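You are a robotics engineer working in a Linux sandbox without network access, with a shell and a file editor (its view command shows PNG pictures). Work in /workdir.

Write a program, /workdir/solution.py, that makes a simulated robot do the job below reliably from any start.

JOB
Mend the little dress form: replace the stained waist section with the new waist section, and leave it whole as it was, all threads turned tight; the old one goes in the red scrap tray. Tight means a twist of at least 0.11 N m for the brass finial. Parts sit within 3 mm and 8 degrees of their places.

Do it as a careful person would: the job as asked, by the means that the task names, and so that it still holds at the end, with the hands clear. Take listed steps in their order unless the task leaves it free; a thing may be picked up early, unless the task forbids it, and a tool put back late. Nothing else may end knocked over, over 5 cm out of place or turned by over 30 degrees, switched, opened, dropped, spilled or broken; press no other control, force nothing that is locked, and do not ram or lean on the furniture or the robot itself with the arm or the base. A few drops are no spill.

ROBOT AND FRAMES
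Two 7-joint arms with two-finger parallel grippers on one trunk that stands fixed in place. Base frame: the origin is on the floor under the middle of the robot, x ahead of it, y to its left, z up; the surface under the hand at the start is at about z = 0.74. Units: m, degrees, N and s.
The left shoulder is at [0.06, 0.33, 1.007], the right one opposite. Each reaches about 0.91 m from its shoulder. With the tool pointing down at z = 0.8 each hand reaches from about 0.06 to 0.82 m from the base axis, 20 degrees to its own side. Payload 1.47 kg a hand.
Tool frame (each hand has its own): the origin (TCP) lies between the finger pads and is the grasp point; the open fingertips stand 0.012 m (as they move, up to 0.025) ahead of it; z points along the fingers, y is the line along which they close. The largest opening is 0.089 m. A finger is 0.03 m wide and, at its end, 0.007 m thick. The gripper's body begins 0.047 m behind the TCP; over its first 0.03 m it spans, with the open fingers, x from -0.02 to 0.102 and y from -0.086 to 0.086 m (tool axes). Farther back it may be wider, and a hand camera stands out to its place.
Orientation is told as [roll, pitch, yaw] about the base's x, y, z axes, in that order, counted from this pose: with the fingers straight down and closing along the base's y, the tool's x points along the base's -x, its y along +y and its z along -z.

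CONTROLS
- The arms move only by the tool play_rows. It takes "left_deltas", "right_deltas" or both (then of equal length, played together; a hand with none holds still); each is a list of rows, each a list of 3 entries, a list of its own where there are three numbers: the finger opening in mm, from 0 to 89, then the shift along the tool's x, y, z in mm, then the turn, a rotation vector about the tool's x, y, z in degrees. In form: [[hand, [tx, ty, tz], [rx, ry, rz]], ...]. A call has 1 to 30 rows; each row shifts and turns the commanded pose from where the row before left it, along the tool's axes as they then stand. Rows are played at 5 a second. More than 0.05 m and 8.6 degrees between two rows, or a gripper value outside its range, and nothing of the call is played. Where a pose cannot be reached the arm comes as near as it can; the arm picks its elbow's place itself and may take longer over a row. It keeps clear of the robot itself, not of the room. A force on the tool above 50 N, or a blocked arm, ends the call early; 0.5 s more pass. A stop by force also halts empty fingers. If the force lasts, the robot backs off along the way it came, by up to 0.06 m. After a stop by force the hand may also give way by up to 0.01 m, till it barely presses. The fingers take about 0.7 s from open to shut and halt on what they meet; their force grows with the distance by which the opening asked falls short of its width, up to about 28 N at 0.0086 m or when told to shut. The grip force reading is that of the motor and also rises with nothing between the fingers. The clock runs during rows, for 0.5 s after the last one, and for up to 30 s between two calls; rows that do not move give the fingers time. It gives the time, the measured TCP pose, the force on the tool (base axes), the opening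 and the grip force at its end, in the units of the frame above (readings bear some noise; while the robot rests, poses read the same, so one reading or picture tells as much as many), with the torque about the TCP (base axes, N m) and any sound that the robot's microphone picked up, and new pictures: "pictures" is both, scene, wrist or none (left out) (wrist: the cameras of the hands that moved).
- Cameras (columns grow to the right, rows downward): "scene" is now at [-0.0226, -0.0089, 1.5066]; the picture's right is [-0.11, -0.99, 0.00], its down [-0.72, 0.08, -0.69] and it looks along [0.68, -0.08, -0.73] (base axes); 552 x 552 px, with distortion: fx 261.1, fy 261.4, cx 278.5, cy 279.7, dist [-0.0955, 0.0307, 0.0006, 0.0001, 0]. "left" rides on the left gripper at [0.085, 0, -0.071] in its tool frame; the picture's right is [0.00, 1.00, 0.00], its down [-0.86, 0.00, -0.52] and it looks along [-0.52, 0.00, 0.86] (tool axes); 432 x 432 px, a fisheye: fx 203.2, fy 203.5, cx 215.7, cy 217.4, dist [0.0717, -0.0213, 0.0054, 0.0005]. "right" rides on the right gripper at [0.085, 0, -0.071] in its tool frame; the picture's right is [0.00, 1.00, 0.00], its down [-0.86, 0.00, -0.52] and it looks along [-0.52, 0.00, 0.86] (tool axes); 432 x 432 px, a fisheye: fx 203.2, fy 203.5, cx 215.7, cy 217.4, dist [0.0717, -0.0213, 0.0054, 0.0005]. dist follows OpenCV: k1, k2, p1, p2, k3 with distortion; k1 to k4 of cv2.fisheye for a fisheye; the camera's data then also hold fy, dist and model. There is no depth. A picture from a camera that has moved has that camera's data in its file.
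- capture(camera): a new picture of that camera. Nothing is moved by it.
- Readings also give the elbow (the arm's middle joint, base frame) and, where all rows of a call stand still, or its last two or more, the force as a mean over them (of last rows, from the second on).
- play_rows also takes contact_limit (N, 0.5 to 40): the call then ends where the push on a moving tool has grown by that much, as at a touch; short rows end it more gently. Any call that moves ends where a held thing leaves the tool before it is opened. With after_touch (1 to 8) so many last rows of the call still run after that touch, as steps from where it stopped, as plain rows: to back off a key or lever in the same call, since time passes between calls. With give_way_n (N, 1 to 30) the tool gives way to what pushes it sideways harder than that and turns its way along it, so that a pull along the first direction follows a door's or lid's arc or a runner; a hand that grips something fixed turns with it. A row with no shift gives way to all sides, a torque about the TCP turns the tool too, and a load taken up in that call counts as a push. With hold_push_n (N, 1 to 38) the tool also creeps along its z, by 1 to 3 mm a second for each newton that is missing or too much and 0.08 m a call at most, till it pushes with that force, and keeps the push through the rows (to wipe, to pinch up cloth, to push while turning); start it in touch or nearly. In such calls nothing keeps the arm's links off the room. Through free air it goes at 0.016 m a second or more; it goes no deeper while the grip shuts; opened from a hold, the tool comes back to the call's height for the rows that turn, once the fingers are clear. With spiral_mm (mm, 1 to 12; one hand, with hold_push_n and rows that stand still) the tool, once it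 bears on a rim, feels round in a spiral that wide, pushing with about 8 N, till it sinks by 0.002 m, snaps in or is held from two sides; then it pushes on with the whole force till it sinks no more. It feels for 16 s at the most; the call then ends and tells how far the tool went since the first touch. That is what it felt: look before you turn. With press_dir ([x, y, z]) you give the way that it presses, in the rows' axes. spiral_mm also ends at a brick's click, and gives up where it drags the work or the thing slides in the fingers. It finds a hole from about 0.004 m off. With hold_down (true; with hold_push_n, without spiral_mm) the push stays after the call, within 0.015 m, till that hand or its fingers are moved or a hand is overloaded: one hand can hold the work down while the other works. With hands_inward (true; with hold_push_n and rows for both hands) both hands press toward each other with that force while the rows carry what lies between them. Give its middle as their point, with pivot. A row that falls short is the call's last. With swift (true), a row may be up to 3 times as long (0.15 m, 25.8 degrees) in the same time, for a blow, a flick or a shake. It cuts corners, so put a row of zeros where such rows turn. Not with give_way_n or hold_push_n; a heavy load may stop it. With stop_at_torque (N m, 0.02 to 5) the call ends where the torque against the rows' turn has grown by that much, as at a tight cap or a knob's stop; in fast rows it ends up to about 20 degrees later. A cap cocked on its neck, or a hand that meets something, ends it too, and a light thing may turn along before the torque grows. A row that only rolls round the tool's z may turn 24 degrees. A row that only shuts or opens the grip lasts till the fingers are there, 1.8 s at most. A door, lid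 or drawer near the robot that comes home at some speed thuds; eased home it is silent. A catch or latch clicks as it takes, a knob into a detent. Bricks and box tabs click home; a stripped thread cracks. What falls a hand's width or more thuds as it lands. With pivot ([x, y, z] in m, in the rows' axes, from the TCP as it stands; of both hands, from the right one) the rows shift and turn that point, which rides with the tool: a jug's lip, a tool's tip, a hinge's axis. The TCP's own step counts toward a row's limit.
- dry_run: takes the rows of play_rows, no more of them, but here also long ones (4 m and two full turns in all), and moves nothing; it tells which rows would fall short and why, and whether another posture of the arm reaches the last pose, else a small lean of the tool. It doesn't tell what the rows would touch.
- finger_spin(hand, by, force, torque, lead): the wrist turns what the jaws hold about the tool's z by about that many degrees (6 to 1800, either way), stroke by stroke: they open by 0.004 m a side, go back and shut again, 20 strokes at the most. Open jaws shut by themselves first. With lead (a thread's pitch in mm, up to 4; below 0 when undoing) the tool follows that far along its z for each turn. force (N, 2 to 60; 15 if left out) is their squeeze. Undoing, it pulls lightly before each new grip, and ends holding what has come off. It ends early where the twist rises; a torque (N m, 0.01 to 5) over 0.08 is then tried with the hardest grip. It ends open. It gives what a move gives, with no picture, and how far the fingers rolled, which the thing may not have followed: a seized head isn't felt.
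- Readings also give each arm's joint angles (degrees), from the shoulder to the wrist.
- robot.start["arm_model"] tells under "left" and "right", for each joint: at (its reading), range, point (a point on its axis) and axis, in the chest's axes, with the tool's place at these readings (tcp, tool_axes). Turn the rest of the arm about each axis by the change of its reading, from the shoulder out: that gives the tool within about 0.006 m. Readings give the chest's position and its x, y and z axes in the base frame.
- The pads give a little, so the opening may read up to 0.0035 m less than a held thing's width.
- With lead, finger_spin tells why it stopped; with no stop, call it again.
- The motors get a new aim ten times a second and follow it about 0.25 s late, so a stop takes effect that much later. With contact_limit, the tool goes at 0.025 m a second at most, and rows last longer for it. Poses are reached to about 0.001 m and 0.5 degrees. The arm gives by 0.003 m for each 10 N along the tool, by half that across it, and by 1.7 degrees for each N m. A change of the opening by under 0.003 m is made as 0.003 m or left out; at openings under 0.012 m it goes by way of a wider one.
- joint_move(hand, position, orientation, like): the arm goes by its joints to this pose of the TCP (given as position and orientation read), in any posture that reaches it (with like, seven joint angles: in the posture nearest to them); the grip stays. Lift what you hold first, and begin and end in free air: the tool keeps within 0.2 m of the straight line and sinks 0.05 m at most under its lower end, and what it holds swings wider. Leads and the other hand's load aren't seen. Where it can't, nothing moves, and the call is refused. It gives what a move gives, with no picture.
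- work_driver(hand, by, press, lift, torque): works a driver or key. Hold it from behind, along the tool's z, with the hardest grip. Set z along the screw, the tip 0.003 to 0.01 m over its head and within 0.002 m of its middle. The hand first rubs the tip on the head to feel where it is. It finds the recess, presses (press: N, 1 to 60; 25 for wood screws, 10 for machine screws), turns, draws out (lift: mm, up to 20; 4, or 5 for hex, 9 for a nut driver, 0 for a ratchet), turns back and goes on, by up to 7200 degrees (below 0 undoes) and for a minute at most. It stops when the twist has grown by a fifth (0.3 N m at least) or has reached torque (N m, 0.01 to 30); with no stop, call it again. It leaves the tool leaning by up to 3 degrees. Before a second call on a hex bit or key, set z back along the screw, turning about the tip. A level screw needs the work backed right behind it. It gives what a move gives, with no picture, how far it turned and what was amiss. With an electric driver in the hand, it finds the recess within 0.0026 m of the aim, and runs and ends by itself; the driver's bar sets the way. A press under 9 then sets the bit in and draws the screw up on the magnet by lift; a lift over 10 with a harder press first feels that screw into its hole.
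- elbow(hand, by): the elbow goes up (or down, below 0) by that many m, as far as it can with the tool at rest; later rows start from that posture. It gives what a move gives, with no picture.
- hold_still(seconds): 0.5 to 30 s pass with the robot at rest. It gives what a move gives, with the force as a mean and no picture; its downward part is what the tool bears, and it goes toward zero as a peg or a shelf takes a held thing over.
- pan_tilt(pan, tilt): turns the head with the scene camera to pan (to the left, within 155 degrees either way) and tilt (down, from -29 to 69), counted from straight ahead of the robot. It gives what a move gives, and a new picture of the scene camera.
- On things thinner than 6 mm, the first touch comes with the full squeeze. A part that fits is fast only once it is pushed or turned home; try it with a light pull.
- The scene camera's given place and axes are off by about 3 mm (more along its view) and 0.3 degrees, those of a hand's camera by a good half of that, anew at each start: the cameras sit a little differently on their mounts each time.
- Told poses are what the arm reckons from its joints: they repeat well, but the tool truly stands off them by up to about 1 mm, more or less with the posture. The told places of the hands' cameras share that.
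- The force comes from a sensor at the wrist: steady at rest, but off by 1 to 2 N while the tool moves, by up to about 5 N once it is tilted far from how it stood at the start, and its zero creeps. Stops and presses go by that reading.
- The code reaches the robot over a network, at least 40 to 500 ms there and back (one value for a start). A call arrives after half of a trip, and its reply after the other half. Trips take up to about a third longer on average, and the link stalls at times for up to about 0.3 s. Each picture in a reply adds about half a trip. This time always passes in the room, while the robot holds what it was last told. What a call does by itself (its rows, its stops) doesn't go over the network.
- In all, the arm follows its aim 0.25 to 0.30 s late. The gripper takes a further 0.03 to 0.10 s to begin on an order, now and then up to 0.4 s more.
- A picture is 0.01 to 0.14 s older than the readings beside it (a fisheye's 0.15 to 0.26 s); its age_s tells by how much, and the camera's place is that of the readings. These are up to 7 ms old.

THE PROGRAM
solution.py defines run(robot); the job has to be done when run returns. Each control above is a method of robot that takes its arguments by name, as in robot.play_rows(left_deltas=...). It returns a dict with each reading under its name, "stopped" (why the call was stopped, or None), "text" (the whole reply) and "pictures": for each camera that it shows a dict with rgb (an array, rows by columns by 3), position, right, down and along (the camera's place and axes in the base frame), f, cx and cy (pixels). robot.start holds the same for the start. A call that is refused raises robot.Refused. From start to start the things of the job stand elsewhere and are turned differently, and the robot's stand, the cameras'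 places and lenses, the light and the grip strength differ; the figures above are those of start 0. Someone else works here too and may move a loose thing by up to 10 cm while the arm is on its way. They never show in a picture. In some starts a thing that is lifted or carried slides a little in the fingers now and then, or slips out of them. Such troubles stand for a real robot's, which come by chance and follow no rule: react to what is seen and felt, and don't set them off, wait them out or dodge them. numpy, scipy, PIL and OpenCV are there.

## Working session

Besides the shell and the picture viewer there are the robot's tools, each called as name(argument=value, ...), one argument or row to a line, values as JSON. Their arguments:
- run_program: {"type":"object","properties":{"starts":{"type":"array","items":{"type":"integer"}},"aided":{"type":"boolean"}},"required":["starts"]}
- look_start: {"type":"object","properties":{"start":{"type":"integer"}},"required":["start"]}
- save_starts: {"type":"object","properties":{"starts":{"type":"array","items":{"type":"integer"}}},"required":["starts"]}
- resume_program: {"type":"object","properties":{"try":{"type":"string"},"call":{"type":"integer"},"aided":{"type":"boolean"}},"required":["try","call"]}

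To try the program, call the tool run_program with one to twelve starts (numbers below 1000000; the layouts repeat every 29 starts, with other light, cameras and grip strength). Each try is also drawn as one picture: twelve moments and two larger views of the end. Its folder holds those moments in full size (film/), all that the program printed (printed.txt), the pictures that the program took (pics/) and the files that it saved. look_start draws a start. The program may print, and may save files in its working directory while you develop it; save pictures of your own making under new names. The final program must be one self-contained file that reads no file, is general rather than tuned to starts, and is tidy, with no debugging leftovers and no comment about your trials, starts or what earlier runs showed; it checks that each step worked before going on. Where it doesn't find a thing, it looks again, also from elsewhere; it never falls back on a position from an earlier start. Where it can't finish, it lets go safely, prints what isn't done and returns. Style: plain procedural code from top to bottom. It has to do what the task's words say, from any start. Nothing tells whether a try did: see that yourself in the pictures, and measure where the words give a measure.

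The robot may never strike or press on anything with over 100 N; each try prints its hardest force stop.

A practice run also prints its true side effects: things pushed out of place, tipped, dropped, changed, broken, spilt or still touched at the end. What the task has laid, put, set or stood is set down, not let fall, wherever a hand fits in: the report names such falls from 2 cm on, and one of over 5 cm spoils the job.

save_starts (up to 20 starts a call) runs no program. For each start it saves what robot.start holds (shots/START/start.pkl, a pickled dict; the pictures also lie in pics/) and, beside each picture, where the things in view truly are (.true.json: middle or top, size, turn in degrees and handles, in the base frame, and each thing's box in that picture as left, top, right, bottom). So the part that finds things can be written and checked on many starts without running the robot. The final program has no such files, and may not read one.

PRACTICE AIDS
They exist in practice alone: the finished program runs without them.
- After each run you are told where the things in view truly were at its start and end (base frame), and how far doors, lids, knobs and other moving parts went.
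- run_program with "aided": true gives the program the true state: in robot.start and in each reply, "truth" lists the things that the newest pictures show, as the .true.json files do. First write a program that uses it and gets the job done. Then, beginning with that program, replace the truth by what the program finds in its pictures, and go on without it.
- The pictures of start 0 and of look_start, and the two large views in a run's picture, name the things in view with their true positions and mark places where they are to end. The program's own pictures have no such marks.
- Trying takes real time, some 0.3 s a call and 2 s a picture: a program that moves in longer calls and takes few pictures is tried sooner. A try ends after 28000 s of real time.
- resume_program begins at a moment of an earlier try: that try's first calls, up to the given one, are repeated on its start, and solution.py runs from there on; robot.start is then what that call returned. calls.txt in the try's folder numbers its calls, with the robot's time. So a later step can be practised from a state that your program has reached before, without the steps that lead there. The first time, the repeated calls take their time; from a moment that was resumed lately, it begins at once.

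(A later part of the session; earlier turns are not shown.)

```bash
cd /workdir && sed -n 1,520p dev/main.py
```

```text
"""Mend the little dress form.

The finial is unscrewed, the parts above the waist are lifted off the post and laid in a row,
the stained waist goes to the red tray, and the form is built up again on the new waist.
Everything is found with the hand cameras, by fitting the parts' outlines to the pictures.

A hand pose is (position, heading, tilt): the fingers point down at tilt 0 and lean towards
the heading as the tilt grows. A part's pose is (middle of its underside, axes).
"""
from itertools import product

import cv2
import numpy as np
from scipy.ndimage import gaussian_filter1d
from scipy.spatial import cKDTree
from scipy.spatial.transform import Rotation

# Heights in m.
TABLE = 0.74
TRAY_FLOOR = 0.744
BODY_BASE = 0.795
BAR_TOP = 0.967
STUD_TOP = 0.981
THREAD_LENGTH = 0.006
SEAT = {'finial': 0.969, 'neck': 0.949, 'shoulder': 0.927, 'chest': 0.905, 'bust': 0.883,
        'rib': 0.861, 'old waist': 0.839, 'new waist': 0.839}
UPPER_PARTS = ['finial', 'neck', 'shoulder', 'chest', 'bust', 'rib']
ROUND_PARTS = ['finial', 'neck']

# Shapes in mm. The body: height, half length, depth to the front, depth to the back.
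BODY = [(0, 41.8, 26.2, 28.8), (11, 43, 26.3, 32.3), (22, 42.8, 26.4, 31.3), (33, 38.9, 25.3, 27.8),
        (44, 33.2, 23.2, 23.8), (55, 31.6, 22.1, 22), (66, 31.4, 22.5, 21.5), (77, 33.9, 23.8, 21.6),
        (88, 36.7, 29.2, 23.7), (99, 38, 33.5, 23.8), (110, 39.2, 32.1, 24.7), (121, 40, 27, 24.7),
        (132, 43, 22.8, 24), (138, 46.3, 20.6, 22.6), (143, 44.6, 19.2, 20.6), (148, 35, 17.6, 18.1),
        (154, 18.6, 14.4, 14.9)]
FINIAL = [(0, 13.4), (17.2, 13.45), (21, 6), (22, 5), (27.7, 7.6), (31.2, 5), (34, 2.3)]
NECK = [(0, 14.1), (10, 14.1), (20, 14.1)]

# Colours after white balance: warmth, greenness and how far each may stray.
COLOUR = {'cream': (0.42, 0.075, 0.2, 0.055), 'brown': (0.65, -0.055, 0.4, 0.06),
          'brass': (1.4, 0.35, 0.6, 0.17), 'red': (1.1, -0.5, 0.5, 0.25),
          'green': (-0.08, 0.17, 0.15, 0.09), 'grey': (0, 0, 0.14, 0.06)}

# How freely a fit may shift (m) and turn (rad) a shape, about the base's axes.
STANDING = (0.02, 0.02, 1e-4, 1e-4, 1e-4, 0.4)
LEVEL = (0.01, 0.01, 0.003, 1e-4, 1e-4, 0.4)
NEAR_BY = (0.002, 0.002, 0.001, 0.03, 0.03, 0.07)
ANY_WAY = (0.01, 0.01, 0.005, 0.15, 0.15, 0.15)
GOOD_FIT = 0.5

CELL = 0.0025
GRID = np.stack(np.meshgrid(np.arange(0.1, 0.95, CELL), np.arange(-0.6, 0.7, CELL), 0, indexing='ij'), -1)[:, :, 0]

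SIDE = {'left': 1, 'right': -1}
SIDE_TILT = 60
SAFE_HEIGHT = 1.05
ROW = {'finial': 0.565, 'neck': 0.495, 'shoulder': 0.41, 'chest': 0.3, 'bust': 0.195, 'rib': 0.095,
       'old waist': 0, 'new waist': 0}
TIGHT = 0.14    # N m, the least twist that is accepted for the finial
FIRM = 0.25     # N m, the twist at which tightening ends at the latest
TRIES = 6

READING = {}    # the robot's newest readings
GRIP = {}       # hand: the opening asked for, mm
LENS = {}       # hand: white balance and mounting error of its camera
HELD = {}       # hand: name of the part it carries, and that part's pose in the tool's axes
PLACE = {}      # name: pose of a part that is off the form, as last seen
FORM = {}       # the form's pose, the parts on it and what is known of its post
BENCH = {}      # trays, free surface, the row and the hands' tasks


class Unfinished(Exception):
    """The job cannot go on."""


class Lost(Exception):
    """The part is not where it should be and has to be looked for."""


def up(height):
    return np.array([0, 0, height])


def at_height(point, height):
    return np.array([point[0], point[1], height])


def towards(heading):
    return np.array([np.cos(np.radians(heading)), np.sin(np.radians(heading)), 0])


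def bearing(vector):
    return np.degrees(np.arctan2(vector[1], vector[0]))


def wrap(angle):
    return (angle + 180) % 360 - 180


def apart(a, b):
    return np.linalg.norm(np.asarray(a)[..., :2] - np.asarray(b)[..., :2], axis=-1)


def turned(yaw, pitch=0):
    return Rotation.from_euler('yz', [pitch, yaw], degrees=True).as_matrix()


# ---------------------------------------------------------------- shapes

def ring(height, half, front, back, squareness):
    angle = np.linspace(0, 2 * np.pi, 48, endpoint=False)
    x, y = (np.sign(v) * np.abs(v) ** (2 / squareness) for v in (np.cos(angle), np.sin(angle)))
    return np.stack([half * x, np.where(y < 0, front, back) * y, np.full(48, height)], 1) / 1000


def body_rings(low, high):
    """The body's outlines between two heights, measured from the lower one."""
    low, high = (round((height - BODY_BASE) * 1000) for height in (low, high))
    return np.array([ring(z - low, *size, 2.35) for z, *size in BODY if low <= z <= high])


def shape_of(name):
    if name == 'finial':
        rings, hole, colour = np.array([ring(z, r, r, r, 2) for z, r in FINIAL]), None, 'brass'
    elif name == 'neck':
        rings, hole, colour = np.array([ring(z, r, r, r, 2) for z, r in NECK]), ring(0, 8, 8, 8, 2), 'brown'
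    else:
        rings, hole, colour = body_rings(SEAT[name], SEAT[name] + 0.022), ring(0, 7, 3.6, 3.6, 20), 'cream'
    front, back = rings[..., 1].min(), rings[..., 1].max()
    return {'rings': rings, 'hole': hole, 'colour': colour, 'height': rings[..., 2].max(),
            'width': (back - front) * 1000, 'middle': (back + front) / 2}


SHAPE = {name: shape_of(name) for name in SEAT}


def body_up_to(height):
    return {'rings': body_rings(BODY_BASE, height), 'hole': None, 'colour': 'cream'}


def centre_of(name, pose):
    return pose[0] + pose[1] @ [0, SHAPE[name]['middle'], SHAPE[name]['height'] / 2]


def points_of(name, pose):
    return SHAPE[name]['rings'].reshape(-1, 3) @ pose[1].T + pose[0]


# ---------------------------------------------------------------- pictures

def project(view, points):
    offset = points - view['position']
    x, y, z = offset @ view['right'], offset @ view['down'], offset @ view['along']
    radius = np.hypot(x, y) + 1e-12
    angle = np.arctan2(radius, z)
    scale = angle * np.polyval([*view['dist'][3::-1], 1], angle ** 2) / radius
    return np.stack([view['cx'] + view['f'] * x * scale, view['cy'] + view['fy'] * y * scale], -1)


def sample(view, pixels):
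    pixels = pixels.astype(np.float32)
    return cv2.remap(view['rgb'], pixels[..., 0], pixels[..., 1], cv2.INTER_LINEAR)


def from_above(view, height):
    return sample(view, project(view, GRID + up(height)))


def chroma(rgb):
    red, green, blue = np.moveaxis(np.log(rgb + 8), -1, 0)
    return red - blue, green - (red + blue) / 2


def likeness(rgb, colour):
    warmth, greenness = chroma(rgb)
    warm, green, warm_spread, green_spread = COLOUR[colour]
    return 1 / (1 + (((warmth - warm) / warm_spread) ** 2 + ((greenness - green) / green_spread) ** 2) ** 2 / 2)


def smooth(image, size):
    return cv2.blur(np.float32(image), (int(size / CELL) | 1,) * 2)


def camera_axes(view):
    return np.array([view['right'], view['down'], view['along']])


def white_balance(view):
    """Gains that make the table grey. Its colour is close to that of the white gripper, low in the picture."""
    warm, green = chroma(np.median(view['rgb'][370:420, 130:300], (0, 1)))
    rgb = from_above(view, TABLE)[(abs(GRID[..., 0] - 0.42) < 0.12) & (abs(GRID[..., 1]) < 0.45)]
    warmth, greenness = chroma(rgb)
    grey = np.median(rgb[(abs(warmth - warm + 0.09) < 0.25) & (abs(greenness - green) < 0.06) & (rgb.mean(1) > 70)], 0)
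    return grey.mean() / grey


def view_of(picture, hand):
    """A picture with its highlights spread out, its colour cast taken off and burnt-out red made up from the rest."""
    view = {key: np.array(picture[key], float)
            for key in ('position', 'right', 'down', 'along', 'f', 'fy', 'cx', 'cy', 'dist')}
    rgb = np.float32(picture['rgb'])
    view['rgb'] = rgb + np.float32(0.013) * np.maximum(rgb - 190, 0) ** 2
    if hand not in LENS:
        LENS[hand] = {'white': white_balance(view), 'shift': np.zeros(3), 'checks': 0}
    view['rgb'] *= LENS[hand]['white']
    red, green, blue = np.moveaxis(view['rgb'], -1, 0)
    view['rgb'][..., 0] = np.maximum(red, (rgb[..., 0] > 248) * green * np.sqrt(green / (blue + 1)))
    view['position'] += LENS[hand]['shift'] @ camera_axes(view)
    return view


def outline(view, rings, count):
    """Pixels round the outline of a stack of rings, their outward normals and their places in space."""
    pixels = project(view, rings)
    corner, zoom = pixels.min((0, 1)), 400 / np.ptp(pixels, axis=(0, 1)).max()
    drawn = np.round((pixels - corner) * zoom + 2).astype(np.int32)
    mask = np.zeros((405, 405), np.uint8)
    for k in range(max(1, len(drawn) - 1)):
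        cv2.fillConvexPoly(mask, cv2.convexHull(drawn[k:k + 2].reshape(-1, 2)), 1)
    line = max(cv2.findContours(mask, cv2.RETR_EXTERNAL, cv2.CHAIN_APPROX_NONE)[0], key=len)[:, 0].astype(float)
    chosen = np.linspace(0, len(line), count, endpoint=False).astype(int)
    tangent = gaussian_filter1d(line, 6, 0, order=1, mode='wrap')[chosen]
    normal = tangent[:, ::-1] * [-1, 1] / (np.linalg.norm(tangent, axis=1, keepdims=True) + 1e-9)
    line = (gaussian_filter1d(line, 3, 0, mode='wrap')[chosen] - 2) / zoom + corner
    return line, normal, rings.reshape(-1, 3)[cKDTree(pixels.reshape(-1, 2)).query(line)[1]]


def find_edges(view, line, normal, reach, colour, contrast):
    """How far along each normal the colour ends, and how sure that is."""
    steps = np.arange(-reach - 2.5, reach + 2.6, 0.5)
    rgb = sample(view, line[:, None] + steps[:, None] * normal[:, None])
    like = likeness(gaussian_filter1d(rgb, 1, 1), colour)
    slope = gaussian_filter1d(rgb, 1.4, 1, order=1) * 4 / (rgb.mean((1, 2), keepdims=True) + 15)
    red, green, blue = np.moveaxis(slope, -1, 0)
    strength = np.sqrt(slope.mean(2) ** 2 + 4 * (red - blue) ** 2 + 4 * (2 * green - red - blue) ** 2)
    before, here, after = strength[:, 4:-6], strength[:, 5:-5], strength[:, 6:-4]
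    merit = (here >= before) * (here > after) * here / (here + 0.25)
    merit *= (like[:, :-10] + 0.1) * (1.15 - contrast * like[:, 10:])
    best = np.arange(len(line)), (merit / (1 + (steps[5:-5] / (0.7 * reach)) ** 2)).argmax(1)
    between = (before - after)[best] / np.minimum((before - 2 * here + after)[best], -1e-6) / 4
    return steps[best[1] + 5] + np.clip(between, -0.3, 0.3), np.minimum(merit[best] / 0.4, 1)


def pull_to_edges(view, shape, pose, freedom, with_hole, shares):
    """Move a shape towards the edges that lie within these shares of its size, step by step."""
    position, axes = pose
    freedom, total = np.array(freedom), np.zeros(6)
    size = np.ptp(project(view, shape['rings'] @ axes.T + position), axis=(0, 1)).max()
    for share in shares:
        reach = float(np.clip(round(share * size), 2, 16))
        line, normal, places = outline(view, shape['rings'] @ axes.T + position, 100)
        found = [(normal, places, *find_edges(view, line, normal, reach, shape['colour'], 1))]
        if with_hole and shape['hole'] is not None and share <= 0.03 and abs(axes[2, 2]) > 0.7:
            rim = shape['hole'] + up(shape['height'] * (axes[2, 2] > 0))
            line, normal, places = outline(view, rim[None] @ axes.T + position, 24)
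            found.append((-normal, places, *find_edges(view, line, -normal, reach, shape['colour'], 0.15)))
        normal, places, offset, sureness = map(np.concatenate, zip(*found))
        basis = np.eye(3)[:, None]
        motions = np.concatenate([basis + 0 * places, np.cross(basis, places - position)]) * 1e-5
        effect = ((project(view, places + motions) - project(view, places)) * normal).sum(2).T * 1e5 * freedom
        step = np.zeros(6)
        for spread in (reach / 2, reach / 4, max(reach / 6, 0.4)):
            weighted = effect.T * sureness / (1 + ((offset - effect @ step) / spread) ** 2)
            step = np.linalg.solve(weighted @ effect + 2 * np.eye(6), weighted @ offset - 2 * total)
        total += step
        position = position + (step * freedom)[:3]
        axes = Rotation.from_rotvec((step * freedom)[3:]).as_matrix() @ axes
    return (position, axes), np.mean(sureness / (1 + ((offset - effect @ step) / 0.8) ** 2))


def best_of(fits):
    return max(fits, key=lambda result: result[1], default=(None, 0))


def fit(view, shape, pose, freedom, with_hole=True):
    """Move a shape till its outline lies on the picture's edges. Gives the pose and a quality from 0 to 1."""
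    shares = (0.15, 0.11, 0.08, 0.05, 0.03, 0.02, 0.015, 0.015)
    return best_of(pull_to_edges(view, shape, pose, freedom, with_hole, shares[first:]) for first in (0, 4))


def stripe_vote(view, name, pose):
    """Only a section's front has a black stripe: 1 if the side in view agrees, -1 if not, 0 if neither shows."""
    girth, brim = SHAPE[name]['rings'][[1, 2 if pose[1][2, 2] > 0 else 0]]
    for face in (-1, 1):
        depth = (face * girth[:, 1]).max()
        overhang = (face * brim[:, 1]).max() - depth
        spots = np.array([[x, face * depth, girth[0, 2]] for x in np.linspace(-0.01, 0.01, 9)]) @ pose[1].T + pose[0]
        sight = view['position'] - spots[4]
        if overhang < 0.003 and face * pose[1][:, 1] @ sight > 0.4 * np.linalg.norm(sight):
            shade = sample(view, project(view, spots)[None])[0].mean(1)
            return -face if shade[3:6].min() < 0.65 * min(shade[0], shade[-1]) else face
    return 0


def floor_at(point):
    in_tray = apart(point, BENCH['tray']) < 0.075 or apart(point, BENCH['spares']) < 0.07
    return TRAY_FLOOR if in_tray else TABLE


def resting_poses(name, centre):
    """The ways in which a part can lie with its centre at this place."""
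    if name in ROUND_PARTS:
        pitches = (90, 119) if name == 'finial' else (90,)
        ways = [turned(BENCH['row yaw'])] + [turned(yaw, pitch) for yaw in range(0, 360, 30) for pitch in pitches]
    else:
        ways = [turned(yaw, pitch) for yaw in range(0, 360, 30) for pitch in (0, 180)]
    for axes in ways:
        pose = (np.zeros(3), axes)
        yield at_height(centre - centre_of(name, pose), floor_at(centre) - points_of(name, pose)[:, 2].min()), axes


def with_slant(view, name, pose, quality):
    """Improve on a section's level fit where it may lean on the form's foot or on a tray's rim."""
    centre = centre_of(name, pose)
    on_rim = any(0.035 < apart(centre, BENCH[tray]) < 0.14 for tray in ('tray', 'spares'))
    if name in ROUND_PARTS or not (on_rim or apart(centre, FORM['pose'][0]) < 0.11):
        return pose, quality
    slants = [Rotation.from_rotvec(0.2 * towards(way)).as_matrix() @ pose[1] for way in (0, 90, 180, 270)]
    starts = [(centre - centre_of(name, (up(-0.003), axes)), axes) for axes in slants]
    slanting, better = best_of(fit(view, SHAPE[name], start, ANY_WAY) for start in starts)
    return (slanting, better) if better > quality + 0.1 else (pose, quality)


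def ways_round(view, name, fits):
    """A section's best fit for each way up and each way round, with its stripe counted in."""
    along = best_of(fits)[0][1][:, 0]
    for upside, front in product((1, -1), repeat=2):
        alike = [(pose, quality) for pose, quality in fits
                 if upside * pose[1][2, 2] > 0 and front * pose[1][:, 0] @ along > 0]
        if alike:
            pose, quality = with_slant(view, name, *best_of(alike))
            yield pose, quality + 0.1 * min(stripe_vote(view, name, pose), 0) + 0.02 * (pose[1][2, 2] - 1)


def colour_patches(view, name):
    """For each cell of the table, how much of a patch as wide as the part has its colour. The form is left out."""
    like = likeness(from_above(view, TABLE + 0.018), SHAPE[name]['colour'])
    for height in np.arange(BODY_BASE - 0.02, body_top() + 0.01, 0.02):
        share = (height - TABLE - 0.018) / (view['position'][2] - TABLE - 0.018)
        like *= apart(GRID + share * (view['position'] - GRID), FORM['pose'][0]) > 0.046
    return smooth(like * BENCH['top'], SHAPE[name]['width'] / 1000)


def spot_part(view, name, near, radius):
    """Fit the part to the patches of its colour on the table, the best fit first."""
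    shape = SHAPE[name]
    like = colour_patches(view, name) * (apart(GRID, near) < radius)
    for other, pose in PLACE.items():
        if other != name and SHAPE[other]['colour'] == shape['colour']:
            like *= apart(GRID, pose[0]) > 0.035
    found, least = [], 0.22 if name == 'finial' else 0.35    # glints hide much of the brass's colour
    while like.max() > least and len(found) < 5:
        peak = GRID[np.unravel_index(like.argmax(), like.shape)]
        patch = (apart(GRID, peak) < 0.03) & (like > 0.8 * like.max())
        fits = [fit(view, shape, pose, LEVEL) for pose in resting_poses(name, GRID[patch].mean(0))]
        found.append(best_of(fits if name in ROUND_PARTS else ways_round(view, name, fits)))
        like *= apart(GRID, peak) > 0.05
    return sorted(found, key=lambda result: -result[1])


def spot_form(views):
    """The dark round foot with the cream body over it."""
    span = np.arange(-30, 31) * CELL
    radius = np.hypot(*np.meshgrid(span, span))
    inside, outside = abs(radius - 0.052) < 0.006, abs(radius - 0.068) < 0.006
    template = np.float32(outside / outside.sum() - inside / inside.sum())
    score = 0
    for view in views:
        rim = cv2.filter2D(np.log(from_above(view, TABLE + 0.004).mean(2) + 30), -1, template)
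        cream = smooth(likeness(from_above(view, BODY_BASE + 0.02), 'cream'), 0.06)
        score = score + np.maximum(rim, 0) * (cream + 0.1) * (GRID[..., 0] > 0.3)
    return GRID[np.unravel_index(score.argmax(), score.shape)] + up(BODY_BASE) if score.max() > 0.1 else None


def spot_tray(views):
    """The corners of the red tray's rim."""
    red = np.max([likeness(from_above(view, TABLE + 0.02), 'red') for view in views], 0) > 0.5
    count, labels, stats, _ = cv2.connectedComponentsWithStats(np.uint8(red))
    for k in 1 + np.argsort(-stats[1:, cv2.CC_STAT_AREA])[:2]:
        box = cv2.minAreaRect(np.float32(GRID[labels == k][:, :2]))
        if abs(min(box[1]) - 0.132) < 0.015 and abs(max(box[1]) - 0.152) < 0.015:
            return cv2.boxPoints(box).astype(float)
    return None


def map_table(views):
    """Where the table top is, and where it is bare."""
    bare = 0
    for view in views:
        rgb = from_above(view, TABLE)
        lit = rgb.mean(2) > 0.4 * np.percentile(rgb.mean(2), 75)
        bare = np.maximum(bare, lit * (likeness(rgb, 'grey') + likeness(rgb, 'green') > 0.5))
    BENCH['bare'] = smooth(bare, 0.03) > 0.8
    off_table = (BENCH['bare'][:, abs(GRID[0, :, 1]) < 0.3].mean(1) < 0.5) & (GRID[:, 0, 0] < 0.4)
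    BENCH['edge'] = GRID[off_table, 0, 0].max(initial=0.19) - 0.008
    BENCH['top'] = GRID[..., 0] > BENCH['edge']
    BENCH['bare'] &= BENCH['top']


# ---------------------------------------------------------------- room for the hand

def tool_axes(heading, tilt):
    return turned(heading, -tilt) @ np.diag([1, -1, -1])


def cells(points):
    return np.clip(np.round((points[..., :2] - GRID[0, 0, :2]) / CELL).astype(int), 0, np.array(GRID.shape[:2]) - 1)


def height_map(without=None, snug=False):
    """How high the things on the table stand, with a margin round them. If snug, the form is its bare body."""
    heights = np.where(~BENCH['bare'] & (GRID[..., 0] > BENCH['edge'] + 0.2), TABLE + 0.06, 0).astype(np.float32)
    heights[(apart(GRID, BENCH['tray']) < 0.12) | (apart(GRID, BENCH['spares']) < 0.1)] = 0
    around = (GRID - FORM['pose'][0]) @ FORM['pose'][1]
    distance = apart(around, (0, 0))
    heights[distance < 0.1] = np.minimum(heights[distance < 0.1], 0 if snug else TABLE + 0.025)
    cv2.polylines(heights, [cells(BENCH['rim'])[:, ::-1].astype(np.int32)], True, TABLE + 0.025, 2)
    for name, pose in PLACE.items():
        if name != without:
            points = points_of(name, pose)
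            cv2.fillConvexPoly(heights, cv2.convexHull(cells(points)[:, ::-1].astype(np.int32)), points[:, 2].max())
    heights[apart(around * [1, 1.35, 0], (0, 0)) < 0.049 if snug else distance < 0.058] = SEAT['neck'] + 0.008
    heights[distance < 0.025] = 1.012
    return cv2.dilate(heights, np.ones((3, 3)))


def hand_points(opening):
    """Points that fill the fingers, the gripper's body, the camera and the wrist, in the tool's axes."""
    half = opening / 2000
    boxes = [((-0.015, 0.015), (half, half + 0.01), (0, 0.02)), ((-0.015, 0.015), (half, half + 0.02), (-0.045, 0)),
             ((-0.02, 0.02), (0, 0.086), (-0.08, -0.047)), ((0.02, 0.11), (0, 0.035), (-0.11, -0.068)),
             ((-0.058, 0.04), (0, 0.04), (-0.12, -0.084)), ((-0.05, 0.05), (0, 0.05), (-0.3, -0.12))]
    points = np.vstack([np.stack(np.meshgrid(*(np.linspace(a, b, int((b - a) / 0.012) + 2) for a, b in box)), -1)
                        .reshape(-1, 3) for box in boxes])
    return np.vstack([points, points * [1, -1, 1]])


def is_clear(heights, points, poses):
    for position, heading, tilt in poses:
        placed = points @ tool_axes(heading, tilt).T + position
        if np.any(placed[:, 2] < heights[tuple(cells(placed).T)]):
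            return False
    return True


def bulk(hand, opening):
    points = hand_points(opening)
    return np.vstack([points, points_of(*HELD[hand])]) if hand in HELD else points


# ---------------------------------------------------------------- moving

def within_wrist(hand, heading):
    """The heading, counted within the one turn that this wrist can make."""
    return wrap(heading + 40 * SIDE[hand]) - 40 * SIDE[hand]


def measured_axes(hand):
    return Rotation.from_euler('xyz', READING[hand + '_orientation'], degrees=True).as_matrix() @ np.diag([-1, 1, -1])


def hand_pose(hand):
    axes = measured_axes(hand)
    heading = within_wrist(hand, bearing(axes[:, 1]) + 90)
    tilt = np.degrees(np.arctan2(axes[:, 2] @ towards(heading), -axes[2, 2]))
    return np.array(READING[hand + '_position']), heading, tilt


def raised(pose, height):
    return pose[0] + up(height), pose[1], pose[2]


def poses_along(start, path, step, turn):
    poses = []
    for goal in path:
        swing = np.hypot(goal[1] - start[1], goal[2] - start[2])
        count = int(max(np.linalg.norm(goal[0] - start[0]) / step, swing / turn)) + 1
        poses += [tuple(a + (b - a) * k / count for a, b in zip(start, goal)) for k in range(1, count + 1)]
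        start = goal
    return poses


def rows_along(hand, path, step, turn):
    position, axes, rows = hand_pose(hand)[0], measured_axes(hand), []
    for goal, heading, tilt in poses_along(hand_pose(hand), path, step, turn):
        goal_axes = tool_axes(heading, tilt)
        rows.append([GRIP[hand], (axes.T @ (goal - position) * 1000).tolist(),
                     Rotation.from_matrix(axes.T @ goal_axes).as_rotvec(degrees=True).tolist()])
        position, axes = goal, goal_axes
    return rows


def still(hand, count=1):
    return [[GRIP[hand], [0, 0, 0], [0, 0, 0]]] * count


def gap(hand):
    return READING[hand + '_finger_gap'] * 1000


def play(robot, hand, rows, **options):
    """Play rows; True if nothing stopped them. Raises Lost when a carried part leaves the fingers."""
    for first in range(0, len(rows), 30):
        READING.update(robot.play_rows(**{hand + '_deltas': rows[first:first + 30]}, **options))
        record(hand, options)  #DBG
        if hand in HELD and (gap(hand) < GRIP[hand] + 5 or 'left the tool' in str(READING['stopped'])):
            say('SLIP', HELD[hand][0], state(hand), loud=True)  #DBG
            del HELD[hand]
            raise Lost
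        if READING['stopped']:
            return False
    return True


def move(robot, hand, *path, step=0.04, **options):
    """Go through these poses in straight lines; True if the last one is reached."""
    unhindered = play(robot, hand, rows_along(hand, path, step, 7), **options)
    if unhindered and np.linalg.norm(hand_pose(hand)[0] - path[-1][0]) > 0.008: say('SHORT', path[-1], state(hand), loud=True)  #DBG
    return unhindered and np.linalg.norm(hand_pose(hand)[0] - path[-1][0]) < 0.008
```

```bash
cd /workdir && sed -n 521,1010p dev/main.py
```

```text
def rise(robot, hand, height):
    move(robot, hand, raised(hand_pose(hand), height), step=0.02)


def rise_to(robot, hand, height):
    if hand_pose(hand)[0][2] < height - 0.002:
        rise(robot, hand, height - hand_pose(hand)[0][2])


def settle(robot, hand, pose):
    for _ in range(3):
        if np.linalg.norm(hand_pose(hand)[0] - pose[0]) > 0.0006 or abs(hand_pose(hand)[1] - pose[1]) > 1:
            move(robot, hand, pose, step=0.01)


def set_grip(robot, hand, opening):
    GRIP[hand] = float(min(opening, 89))
    play(robot, hand, still(hand))


def route(hand, goal):
    """The lowest way to the goal that keeps the hand and its load off the things on the table."""
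    start, heights, points = hand_pose(hand), height_map(), bulk(hand, max(gap(hand), GRIP[hand]))
    points = np.vstack([points, points + measured_axes(hand).T @ up(-0.01)])
    if is_clear(heights, points, poses_along(start, [goal], 0.015, 5)):
        return [goal]
    for level in (0.85, 0.95, SAFE_HEIGHT):
        first, last = (raised(pose, max(level - pose[0][2], 0)) for pose in (start, goal))
        if is_clear(heights, points, poses_along(first, [last], 0.015, 5)):
            break
    return [first, last, goal]


def go_to(robot, hand, goal, *onward):
    """Go to the goal if it and the onward poses are in reach from the arm's posture; True once there."""
    way = route(hand, goal)
    try:
        trial = robot.dry_run(**{hand + '_deltas': rows_along(hand, [*way, *onward], 0.25, 40)})
    except robot.Refused:
        return False
    if 'every row is in reach' not in trial['text']:
        return False
    there = move(robot, hand, *way)
    if READING['stopped']:
        say('KNOCK', READING['stopped'], state(hand), loud=True)  #DBG
        rise(robot, hand, 0.06)
        BENCH['knocks'] += 1
        if BENCH['knocks'] > 2:
            raise Unfinished(f'the {hand} arm keeps meeting something')
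    return there


def unwind(robot, hand, position, heading):
    """Swing the arm into a posture like its first one; False if it finds no way from here."""
    say('UNWIND', state(hand), READING[hand + '_joint angles'], loud=True)  #DBG
    try:
        READING.update(robot.joint_move(hand=hand, position=position.tolist(), orientation=[0, 0, wrap(heading + 180)],
                                        like=robot.start[hand + '_joint angles']))
    except robot.Refused:
        say('NO WAY', loud=True)  #DBG
        return False
    record(hand, {})  #DBG
    return True


def rest(robot, hand):
    """Take the hand up and to its own side, out of the other's way, and unwind the arm if need be."""
    position, heading = np.array([0.27, 0.45 * SIDE[hand], 1.27]), -130 * SIDE[hand]
    there = np.linalg.norm(hand_pose(hand)[0] - position) < 0.02 or go_to(robot, hand, (position, heading, 0))
    if there and READING[hand + '_joint angles'][5] >= 0:
        return
    rise_to(robot, hand, 1.17)
    for share in (0, 0.2, 0.3, 0.5, 1, 1):
        if hand_pose(hand)[0][2] > 1.11 and unwind(robot, hand, position, heading):
            return
        _, wound, tilt = hand_pose(hand)
        move(robot, hand, (position, wound + share * (heading - wound), tilt - share * tilt))
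    if np.linalg.norm(hand_pose(hand)[0] - position) > 0.1:
        raise Unfinished(f'the {hand} arm cannot get clear of the table')


def travel(robot, hand, goal, *onward):
    """Go to the goal with the other hand out of the way, an empty hand also by way of its resting place."""
    if any(abs(heading + 40 * SIDE[hand]) > 165 for _, heading, _ in (goal, *onward)):
        return False
    rest(robot, 'left' if hand == 'right' else 'right')
    if go_to(robot, hand, goal, *onward):
        return True
    if hand in HELD:
        return False
    rest(robot, hand)
    return go_to(robot, hand, goal, *onward)


def look(robot, hand):
    play(robot, hand, still(hand), pictures='wrist')
    return view_of(READING['pictures'][hand], hand)


# ---------------------------------------------------------------- finding things

def hand_for(point):
    return 'left' if point[1] > 0 else 'right'


def overviews(robot, near):
    """Pictures of the table from one high place after another, the nearest first."""
    places = sorted([(0.42, 0.05, 0), (0.42, 0.3, 0), (0.42, -0.2, 0)], key=lambda place: apart(place, near))
    for x, y, tilt in places + [(0.5, 0.15, -15), (0.36, -0.05, 20)]:
        hand = next(iter(HELD), hand_for((x, y)))
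        if travel(robot, hand, (np.array([x, y, 1.09]), -170 * SIDE[hand], tilt)):
            yield look(robot, hand)


def survey(robot):
    """Find the form, the trays and the free part of the table."""
    views = [view_of(robot.start['pictures'][hand], hand) for hand in SIDE]
    for shift in ([0.05, 0.08, 0], [-0.08, 0.05, 0.03], [0.1, -0.08, 0], None):
        centre, rim = spot_form(views), spot_tray(views)
        if centre is not None and rim is not None:
            break
        if shift is None:
            raise Unfinished('the dress form or the red tray is not to be seen')
        position, heading, tilt = hand_pose('left')
        move(robot, 'left', (position + shift, heading, tilt))
        views.append(look(robot, 'left'))
    map_table(views)
    FORM.update(pose=(centre, turned(-90)), parts=['old waist', *UPPER_PARTS[::-1]], bias=[])
    BENCH.update(rim=rim, tray=rim.mean(0), spares=centre, turner=hand_for(centre), knocks=0)
    green = np.max([smooth(likeness(from_above(view, TABLE + 0.008), 'green'), 0.11) for view in views], 0)
    score = green * np.max([colour_patches(view, 'new waist') for view in views], 0)
    BENCH['spares'] = GRID[np.unravel_index(score.argmax(), score.shape)]
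    say('survey', centre, BENCH['tray'], BENCH['spares'], BENCH['edge'])  #DBG


def body_top():
    return min(SEAT['neck'], SEAT[FORM['parts'][-1]] + 0.022) if FORM['parts'] else SEAT['new waist']


def see_form(view, afresh=False):
    """Update the form's pose from a picture, in which it may have one more section on; False if it does not show."""
    shapes = [body_up_to(top) for top in {body_top(), min(body_top() + 0.022, SEAT['neck'])}]
    pose, quality = best_of(fit(view, shape, FORM['pose'], STANDING) for shape in shapes)
    if afresh or quality < 0.6:
        centres = [centre for centre in (pose[0], spot_form([view])) if centre is not None]
        yaws = bearing(FORM['pose'][1][:, 0]) + (np.arange(0, 360, 30) if afresh else np.array([-25, 0, 25]))
        pose, quality = best_of(fit(view, shape, (centre, turned(yaw)), STANDING)
                                for shape in shapes for centre in centres for yaw in yaws)
    say('form', pose[0], round(bearing(pose[1][:, 0]), 1), 'q%.2f' % quality, true('form', pose))  #DBG
    if quality > 0.4:
        FORM['pose'] = pose
    return quality > 0.4


def watch_form(robot, hand, viewpoint, afresh=False):
    """Go to the pose that viewpoint() gives and look at the form, till it is seen to stand still there."""
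    elsewhere = overviews(robot, FORM['pose'][0])
    for _ in range(TRIES):
        before = FORM['pose']
        if not travel(robot, hand, viewpoint()):
            rest(robot, hand)
            continue
        view = look(robot, hand)
        if not see_form(view, afresh):
            if not any(see_form(other, afresh) for other in elsewhere):
                break
        elif apart(before[0], FORM['pose'][0]) < 0.008 and before[1][:, 0] @ FORM['pose'][1][:, 0] > 0.995:
            return view
    raise Unfinished('the dress form is not to be seen standing')


def plan_row():
    """Choose the hand that carries the parts and the line on the table where they wait."""
    yaw = bearing(FORM['pose'][1][:, 0])
    hand = 'left' if wrap(2 * yaw + 184) > 0 else 'right'
    x = min(FORM['pose'][0][0] - 0.15, BENCH['tray'][0] - 0.16, 0.37)
    BENCH.update({'carrier': hand, 'row x': max(x, 0.32, BENCH['edge'] + 0.07), 'row yaw': 90 * np.sign(yaw),
                  'turn': 0 if yaw * SIDE[hand] < 0 else 180})
    say('row', BENCH['carrier'], BENCH['turner'], BENCH['row x'])  #DBG


def grip_on(hand, name, pose, heading, tilt):
    """The hand pose that takes an upright part, with the finger tips just above its underside."""
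    lean = np.radians(tilt)
    height = 0.0247 * np.cos(lean) + 0.015 * abs(np.sin(lean)) + 0.0012
    position = at_height(centre_of(name, pose), pose[0][2] + height) - 0.0115 * np.sin(lean) * towards(heading)
    return position, within_wrist(hand, heading), tilt


def side_grip(name, pose):
    return grip_on(BENCH['carrier'], name, pose, bearing(pose[1][:, 0]) + BENCH['turn'], SIDE_TILT)


def on_post(height):
    return at_height(FORM['pose'][0], height), FORM['pose'][1]


def loose_seat(name):
    """The height to which the part slides down the post."""
    return SEAT[name] + THREAD_LENGTH * (name == 'finial')


def over_post():
    position, heading, tilt = side_grip('neck', on_post(1.018))
    return position - 0.03 * towards(heading), heading, tilt


def beside_post():
    """From here the form shows past a part in the hand."""
    position, heading, tilt = side_grip('neck', on_post(STUD_TOP + 0.008))
    return position - 0.09 * towards(heading) - [0.11, 0, 0], heading, tilt


def height_on_post(view, name):
    """The height of the part's underside if it is on the post, else None."""
    seat, scores = loose_seat(name), {}
    for height in [seat] + [height for height in (BAR_TOP, STUD_TOP) if height > seat]:
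        expected, gain = on_post(height), 0
        if height == seat and name not in ROUND_PARTS:
            without, with_it = (fit(view, body_up_to(top), FORM['pose'], STANDING) for top in (seat, seat + 0.022))
            expected, gain = (at_height(with_it[0][0], seat), with_it[0][1]), with_it[1] - without[1]
        pose, quality = fit(view, SHAPE[name], expected, NEAR_BY, with_hole=False)
        scores[height] = quality + gain - 40 * np.linalg.norm(pose[0] - expected[0])
    say('on post', name, {h: round(q, 2) for h, q in scores.items()})  #DBG
    return max(scores, key=scores.get) if max(scores.values()) > 0.41 else None


def check_post(robot, name):
    """Look whether the part is on the post, and note how high."""
    if name in FORM['parts']:
        FORM['parts'].remove(name)
    FORM['height'] = height_on_post(watch_form(robot, BENCH['carrier'], beside_post), name)
    if FORM['height'] is not None:
        FORM['parts'].append(name)
    return FORM['height'] is not None


def look_at_front(robot, pose):
    """A close, slanting picture of a part on the table: of its front if there is room, else of another side."""
    hand = hand_for(pose[0])
    GRIP[hand] = 89.0
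    front = bearing(-pose[1][:, 1])
    for heading in (front, front + 180, front + 25, front - 25, -170 * SIDE[hand], -90 * SIDE[hand]):
        for height, distance in ((0.87, 0.06), (0.95, 0.11), (SAFE_HEIGHT, 0.17)):
            viewpoint = at_height(pose[0] + distance * towards(heading), height), within_wrist(hand, heading), 0
            if is_clear(height_map(), hand_points(89), [raised(viewpoint, -0.02)]) and travel(robot, hand, viewpoint):
                return look(robot, hand)
    return None


def inspect(robot, name, pose):
    """Look whether the part lies about here, and look again till its stripe tells which way round."""
    PLACE.pop(name, None)
    for _ in range(3):
        view = look_at_front(robot, pose)
        pose, quality = best_of(spot_part(view, name, pose[0], 0.06) if view else ())
        say('inspect', name, describe(pose), 'q%.2f' % quality, pose and stripe_vote(view, name, pose), true(name, pose))  #DBG
        if quality < GOOD_FIT:
            break
        PLACE[name] = pose
        if name in ROUND_PARTS or stripe_vote(view, name, pose) > 0:
            break
    return name in PLACE


def search(robot, name, near):
    """Look over the table for a part, from one place after another."""
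    PLACE.pop(name, None)
    for view in overviews(robot, near):
        found = spot_part(view, name, near, 0.55)
        say('search', name, [(describe(pose), round(quality, 2)) for pose, quality in found])  #DBG
        if any(quality > 0.35 and inspect(robot, name, pose) for pose, quality in found[:2]):
            return
    raise Unfinished(f'the {name} is not to be found')


def follow(view, name):
    """Update a part's place from a close picture; gives how far it has moved."""
    before = PLACE[name]
    pose, quality = with_slant(view, name, *fit(view, SHAPE[name], before, LEVEL))
    if quality < GOOD_FIT:
        pose, quality = best_of(spot_part(view, name, before[0], 0.14))
        if quality > GOOD_FIT and name not in ROUND_PARTS and pose[1][:, 0] @ before[1][:, 0] < 0.5:
            quality = 0
    say('follow', name, describe(pose), 'q%.2f' % quality, true(name, pose))  #DBG
    if quality < GOOD_FIT:
        raise Lost
    PLACE[name] = at_height(pose[0], pose[0][2] + floor_at(pose[0]) - points_of(name, pose)[:, 2].min()), pose[1]
    return apart(centre_of(name, pose), centre_of(name, before))


def check_camera(view, hand, name):
    """A section on the table stands at a known height: correct the camera's place by it."""
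    if name in UPPER_PARTS and name not in ROUND_PARTS and LENS[hand]['checks'] < 4:
        error = fit(view, SHAPE[name], PLACE[name], LEVEL)[0][0][2] - PLACE[name][0][2]
        LENS[hand]['checks'] += 1
        LENS[hand]['shift'] = LENS[hand]['shift'] - camera_axes(view) @ up(error / LENS[hand]['checks'])
        say('lens', LENS[hand]['shift'] * 1000)  #DBG


def held_pose(hand):
    position, axes = HELD[hand][1]
    return hand_pose(hand)[0] + measured_axes(hand) @ position, measured_axes(hand) @ axes


def hold(hand, name, pose):
    axes = measured_axes(hand)
    HELD[hand] = name, (axes.T @ (pose[0] - hand_pose(hand)[0]), axes.T @ pose[1])


def see_held(view, hand):
    """Measure how the part sits in the fingers; False if that does not show."""
    name, expected = HELD[hand][0], held_pose(hand)
    ahead = 0.008 * towards(hand_pose(hand)[1])
    starts = [(expected[0] + shift, expected[1]) for shift in (0, ahead, -ahead, up(-0.008))]
    pose, quality = best_of(fit(view, SHAPE[name], start, ANY_WAY) for start in starts)
    lean = np.degrees(np.arccos(min(pose[1][2, 2], 1)))  #DBG
    if name in ROUND_PARTS:
        pose = pose[0], Rotation.align_vectors([pose[1][:, 2]], [expected[1][:, 2]])[0].as_matrix() @ expected[1]
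    if pose[1][2, 2] > np.cos(np.radians(13 if name in ROUND_PARTS else 6)):
        level = turned(bearing(pose[1][:, 0]))
        position = fit(view, SHAPE[name], (pose[0], level), LEVEL)[0][0]
        has_slid = abs(position[2] - expected[0][2]) > 0.004
        pose = position if has_slid else at_height(position, expected[0][2]), level
    say('held', name, 'moved', ((pose[0] - expected[0]) * 1000).round(1), 'lean %.1f q%.2f' % (lean, quality), true(name, pose))  #DBG
    if quality > 0.35:
        hold(hand, name, pose)
    return quality > 0.35


# ---------------------------------------------------------------- turning the finial

def twist(robot, hand, angle, rate=24, pitch=0, shift=(0, 0, 0), **options):
    """Turn the hand about the upright through its grasp point, clockwise from above, sinking a pitch (mm) a turn."""
    lean = np.radians(BENCH['lean'])
    down = np.array([-np.sin(lean), 0, np.cos(lean)])
    count = int(np.ceil(abs(angle) / min(rate, 8 if lean else 24))) or 8
    if 'hold_push_n' in options:
        options['press_dir'] = down.tolist()
    way = down * pitch * angle / 360 + measured_axes(hand).T @ shift * 1000
    return play(robot, hand, [[GRIP[hand], (way / count).tolist(), (down * angle / count).tolist()]] * count, **options)


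def plan_strokes(robot):
    """Choose the least lean of the hand at which it can work round the finial."""
    hand, centre = BENCH['turner'], FORM['pose'][0]
    middle = bearing(centre - [0.06, 0.33 * SIDE[hand], 0])
    for lean, swing in ((0, 120), (20, 55), (30, 40)):
        if travel(robot, hand, *((at_height(centre, SAFE_HEIGHT), middle + k * swing, lean) for k in (0, -1, 1))):
            BENCH.update(lean=lean, swing=swing, middle=middle)
            say('strokes', lean, swing, middle)  #DBG
            return
    raise Unfinished('the finial is out of reach')


def see_finial(view, near):
    starts = [near] + [near + 0.008 * towards(way) for way in range(0, 360, 60)]
    pose, quality = best_of(fit(view, SHAPE['finial'], (start, np.eye(3)), LEVEL) for start in starts)
    say('finial', pose[0], 'q%.2f' % quality, true('finial', pose))  #DBG
    return pose[0] if quality > 0.4 else None


def centre_on_finial(robot):
    """Put the open fingers round the finial and give the middle of its underside.

    Looks from three sides tell the finial's place apart from the camera's mounting error.
    """
    hand, middle, swing, lean = (BENCH[key] for key in ('turner', 'middle', 'swing', 'lean'))
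    GRIP[hand] = 60.0
    for _ in range(3):
        view = watch_form(robot, hand, lambda: (at_height(FORM['pose'][0], SAFE_HEIGHT), middle, lean))
        near = see_finial(view, on_post(SEAT['finial'] + 0.003)[0])
        if near is None or not move(robot, hand, (at_height(near, 1.003), middle, lean), step=0.005, contact_limit=3):
            continue
        seen, terms = [], []
        for heading in (middle, middle - swing, middle + swing):
            twist(robot, hand, hand_pose(hand)[1] - heading)
            seen.append(see_finial(look(robot, hand), near))
            terms.append(np.hstack([np.eye(2), turned(heading)[:2, :2]]))
        if all(place is not None for place in seen):
            solution = np.linalg.lstsq(np.vstack(terms), np.array(seen)[:, :2].ravel(), rcond=None)[0]
            say('centre', solution, true('finial', (at_height(solution, np.mean(seen, 0)[2]), None)))  #DBG
            return at_height(solution, np.mean(seen, 0)[2])
    raise Unfinished('the finial is not to be seen on the post')


def grip_finial(robot, centre, heading, lift):
    """Go round with open fingers and take the finial, which stands this much over its seat."""
    hand, lean = BENCH['turner'], BENCH['lean']
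    set_grip(robot, hand, 42)
    twist(robot, hand, hand_pose(hand)[1] - heading)
    height = grip_on(hand, 'finial', on_post(SEAT['finial'] + max(lift, 0.001) + 0.002), heading, lean)[0][2]
    settle(robot, hand, (at_height(centre, height), heading, lean))
    set_grip(robot, hand, 13)
    if abs(gap(hand) - SHAPE['finial']['width']) > 4:
        raise Unfinished('the fingers do not find the finial')


def leave_finial(robot):
    set_grip(robot, BENCH['turner'], 60)
    rise_to(robot, BENCH['turner'], SAFE_HEIGHT)


def unscrew_finial(robot, lift=0):
    """Turn the finial till a light pull lifts it, and leave it standing on the stud.

    A finial that binds at the start of the thread is run in a little first.
    """
    hand, middle, swing = (BENCH[key] for key in ('turner', 'middle', 'swing'))
    centre, binds = centre_on_finial(robot), lift > 0
    if not lift:
        FORM['tight height'] = centre[2]
        grip_finial(robot, centre, middle - swing, lift)
        twist(robot, hand, 0, hold_push_n=4)
        twist(robot, hand, -30, rate=2, hold_push_n=4, stop_at_torque=0.3)
    for _ in range(int(4000 / (2 * swing))):
        near_end = lift > 0.85 * THREAD_LENGTH
        if near_end and binds:
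            say('EASE', loud=True)  #DBG
            grip_finial(robot, centre, middle + swing, lift)
            twist(robot, hand, min(2 * swing, 110), pitch=1, stop_at_torque=0.15)
        grip_finial(robot, centre, middle - swing, lift)
        start = hand_pose(hand)[1]
        binds = not twist(robot, hand, -2 * swing, pitch=1, stop_at_torque=0.1 if near_end else 0.22)
        lift = min(lift + (hand_pose(hand)[1] - start) / 360000, THREAD_LENGTH)
        say('unscrew', round(lift * 360000), binds, state(hand), true_finial())  #DBG
        if lift > 0.85 * THREAD_LENGTH:
            pose = hand_pose(hand)
            free = move(robot, hand, raised(pose, 0.0025), step=0.001, contact_limit=3)
            say('pull', free, state(hand))  #DBG
            move(robot, hand, pose, step=0.002)
            if free:
                leave_finial(robot)
                FORM['height'] = loose_seat('finial')
                return
    raise Unfinished('the finial does not come loose')


def tighten(robot, centre, lift):
    """Turn the finial home in small steps, pressing the form on the table and yielding sideways; gives its twist."""
    hand, heading, twists = BENCH['turner'], BENCH['middle'] + 40, []
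    set_grip(robot, hand, 42)
    twist(robot, hand, hand_pose(hand)[1] - heading)
    play(robot, hand, still(hand, 2))
    idle_force, idle_twist = np.array(READING[hand + '_ft_force']), READING[hand + '_moment'][2]
    grip_finial(robot, centre, heading, lift)
    for angle in [0] + [6] * 13:
        strain = at_height(READING[hand + '_ft_force'] - idle_force, 0)
        twist(robot, hand, angle, rate=3, shift=0.0003 * strain, hold_push_n=5)
        twists.append(READING[hand + '_moment'][2] - idle_twist)
        if twists[-1] > FIRM or sum(value > TIGHT for value in twists) == 3:
            break
    say('tighten', np.round(twists, 2), state(hand))  #DBG
    return max(twists)


def screw_on_finial(robot):
    """Screw the finial down from where it stands on the stud till it is as low as it was; gives its twist."""
    hand, middle, swing = (BENCH[key] for key in ('turner', 'middle', 'swing'))
    rest(robot, hand)
    centre = centre_on_finial(robot)
    lift = centre[2] - FORM['tight height']
    for stroke in range(int(5000 / (2 * swing))):
        grip_finial(robot, centre, middle + swing, lift)
        start = hand_pose(hand)[1]
        if stroke * 2 * swing < 400:
            unhindered = twist(robot, hand, 2 * swing, rate=15, hold_push_n=2, stop_at_torque=0.1)
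        elif lift > 0.0025:
            unhindered = twist(robot, hand, 2 * swing, pitch=1, stop_at_torque=0.08)
        else:
            unhindered = twist(robot, hand, 2 * swing, rate=8, hold_push_n=5, stop_at_torque=0.1)
        lift -= (start - hand_pose(hand)[1]) / 360000
        say('screw %.1f' % (lift * 1000), unhindered, state(hand), true_finial())  #DBG
        borne = 0 if unhindered else tighten(robot, centre, lift)
        if borne > TIGHT:
            leave_finial(robot)
            if centre_on_finial(robot)[2] > FORM['tight height'] + 0.002:
                raise Unfinished('the finial binds before it is down')
            leave_finial(robot)
            return borne
    raise Unfinished('the finial does not get tight')


# ---------------------------------------------------------------- handling the parts

def opening_for(name):
    return min(SHAPE[name]['width'] + 25, 89.0)
```

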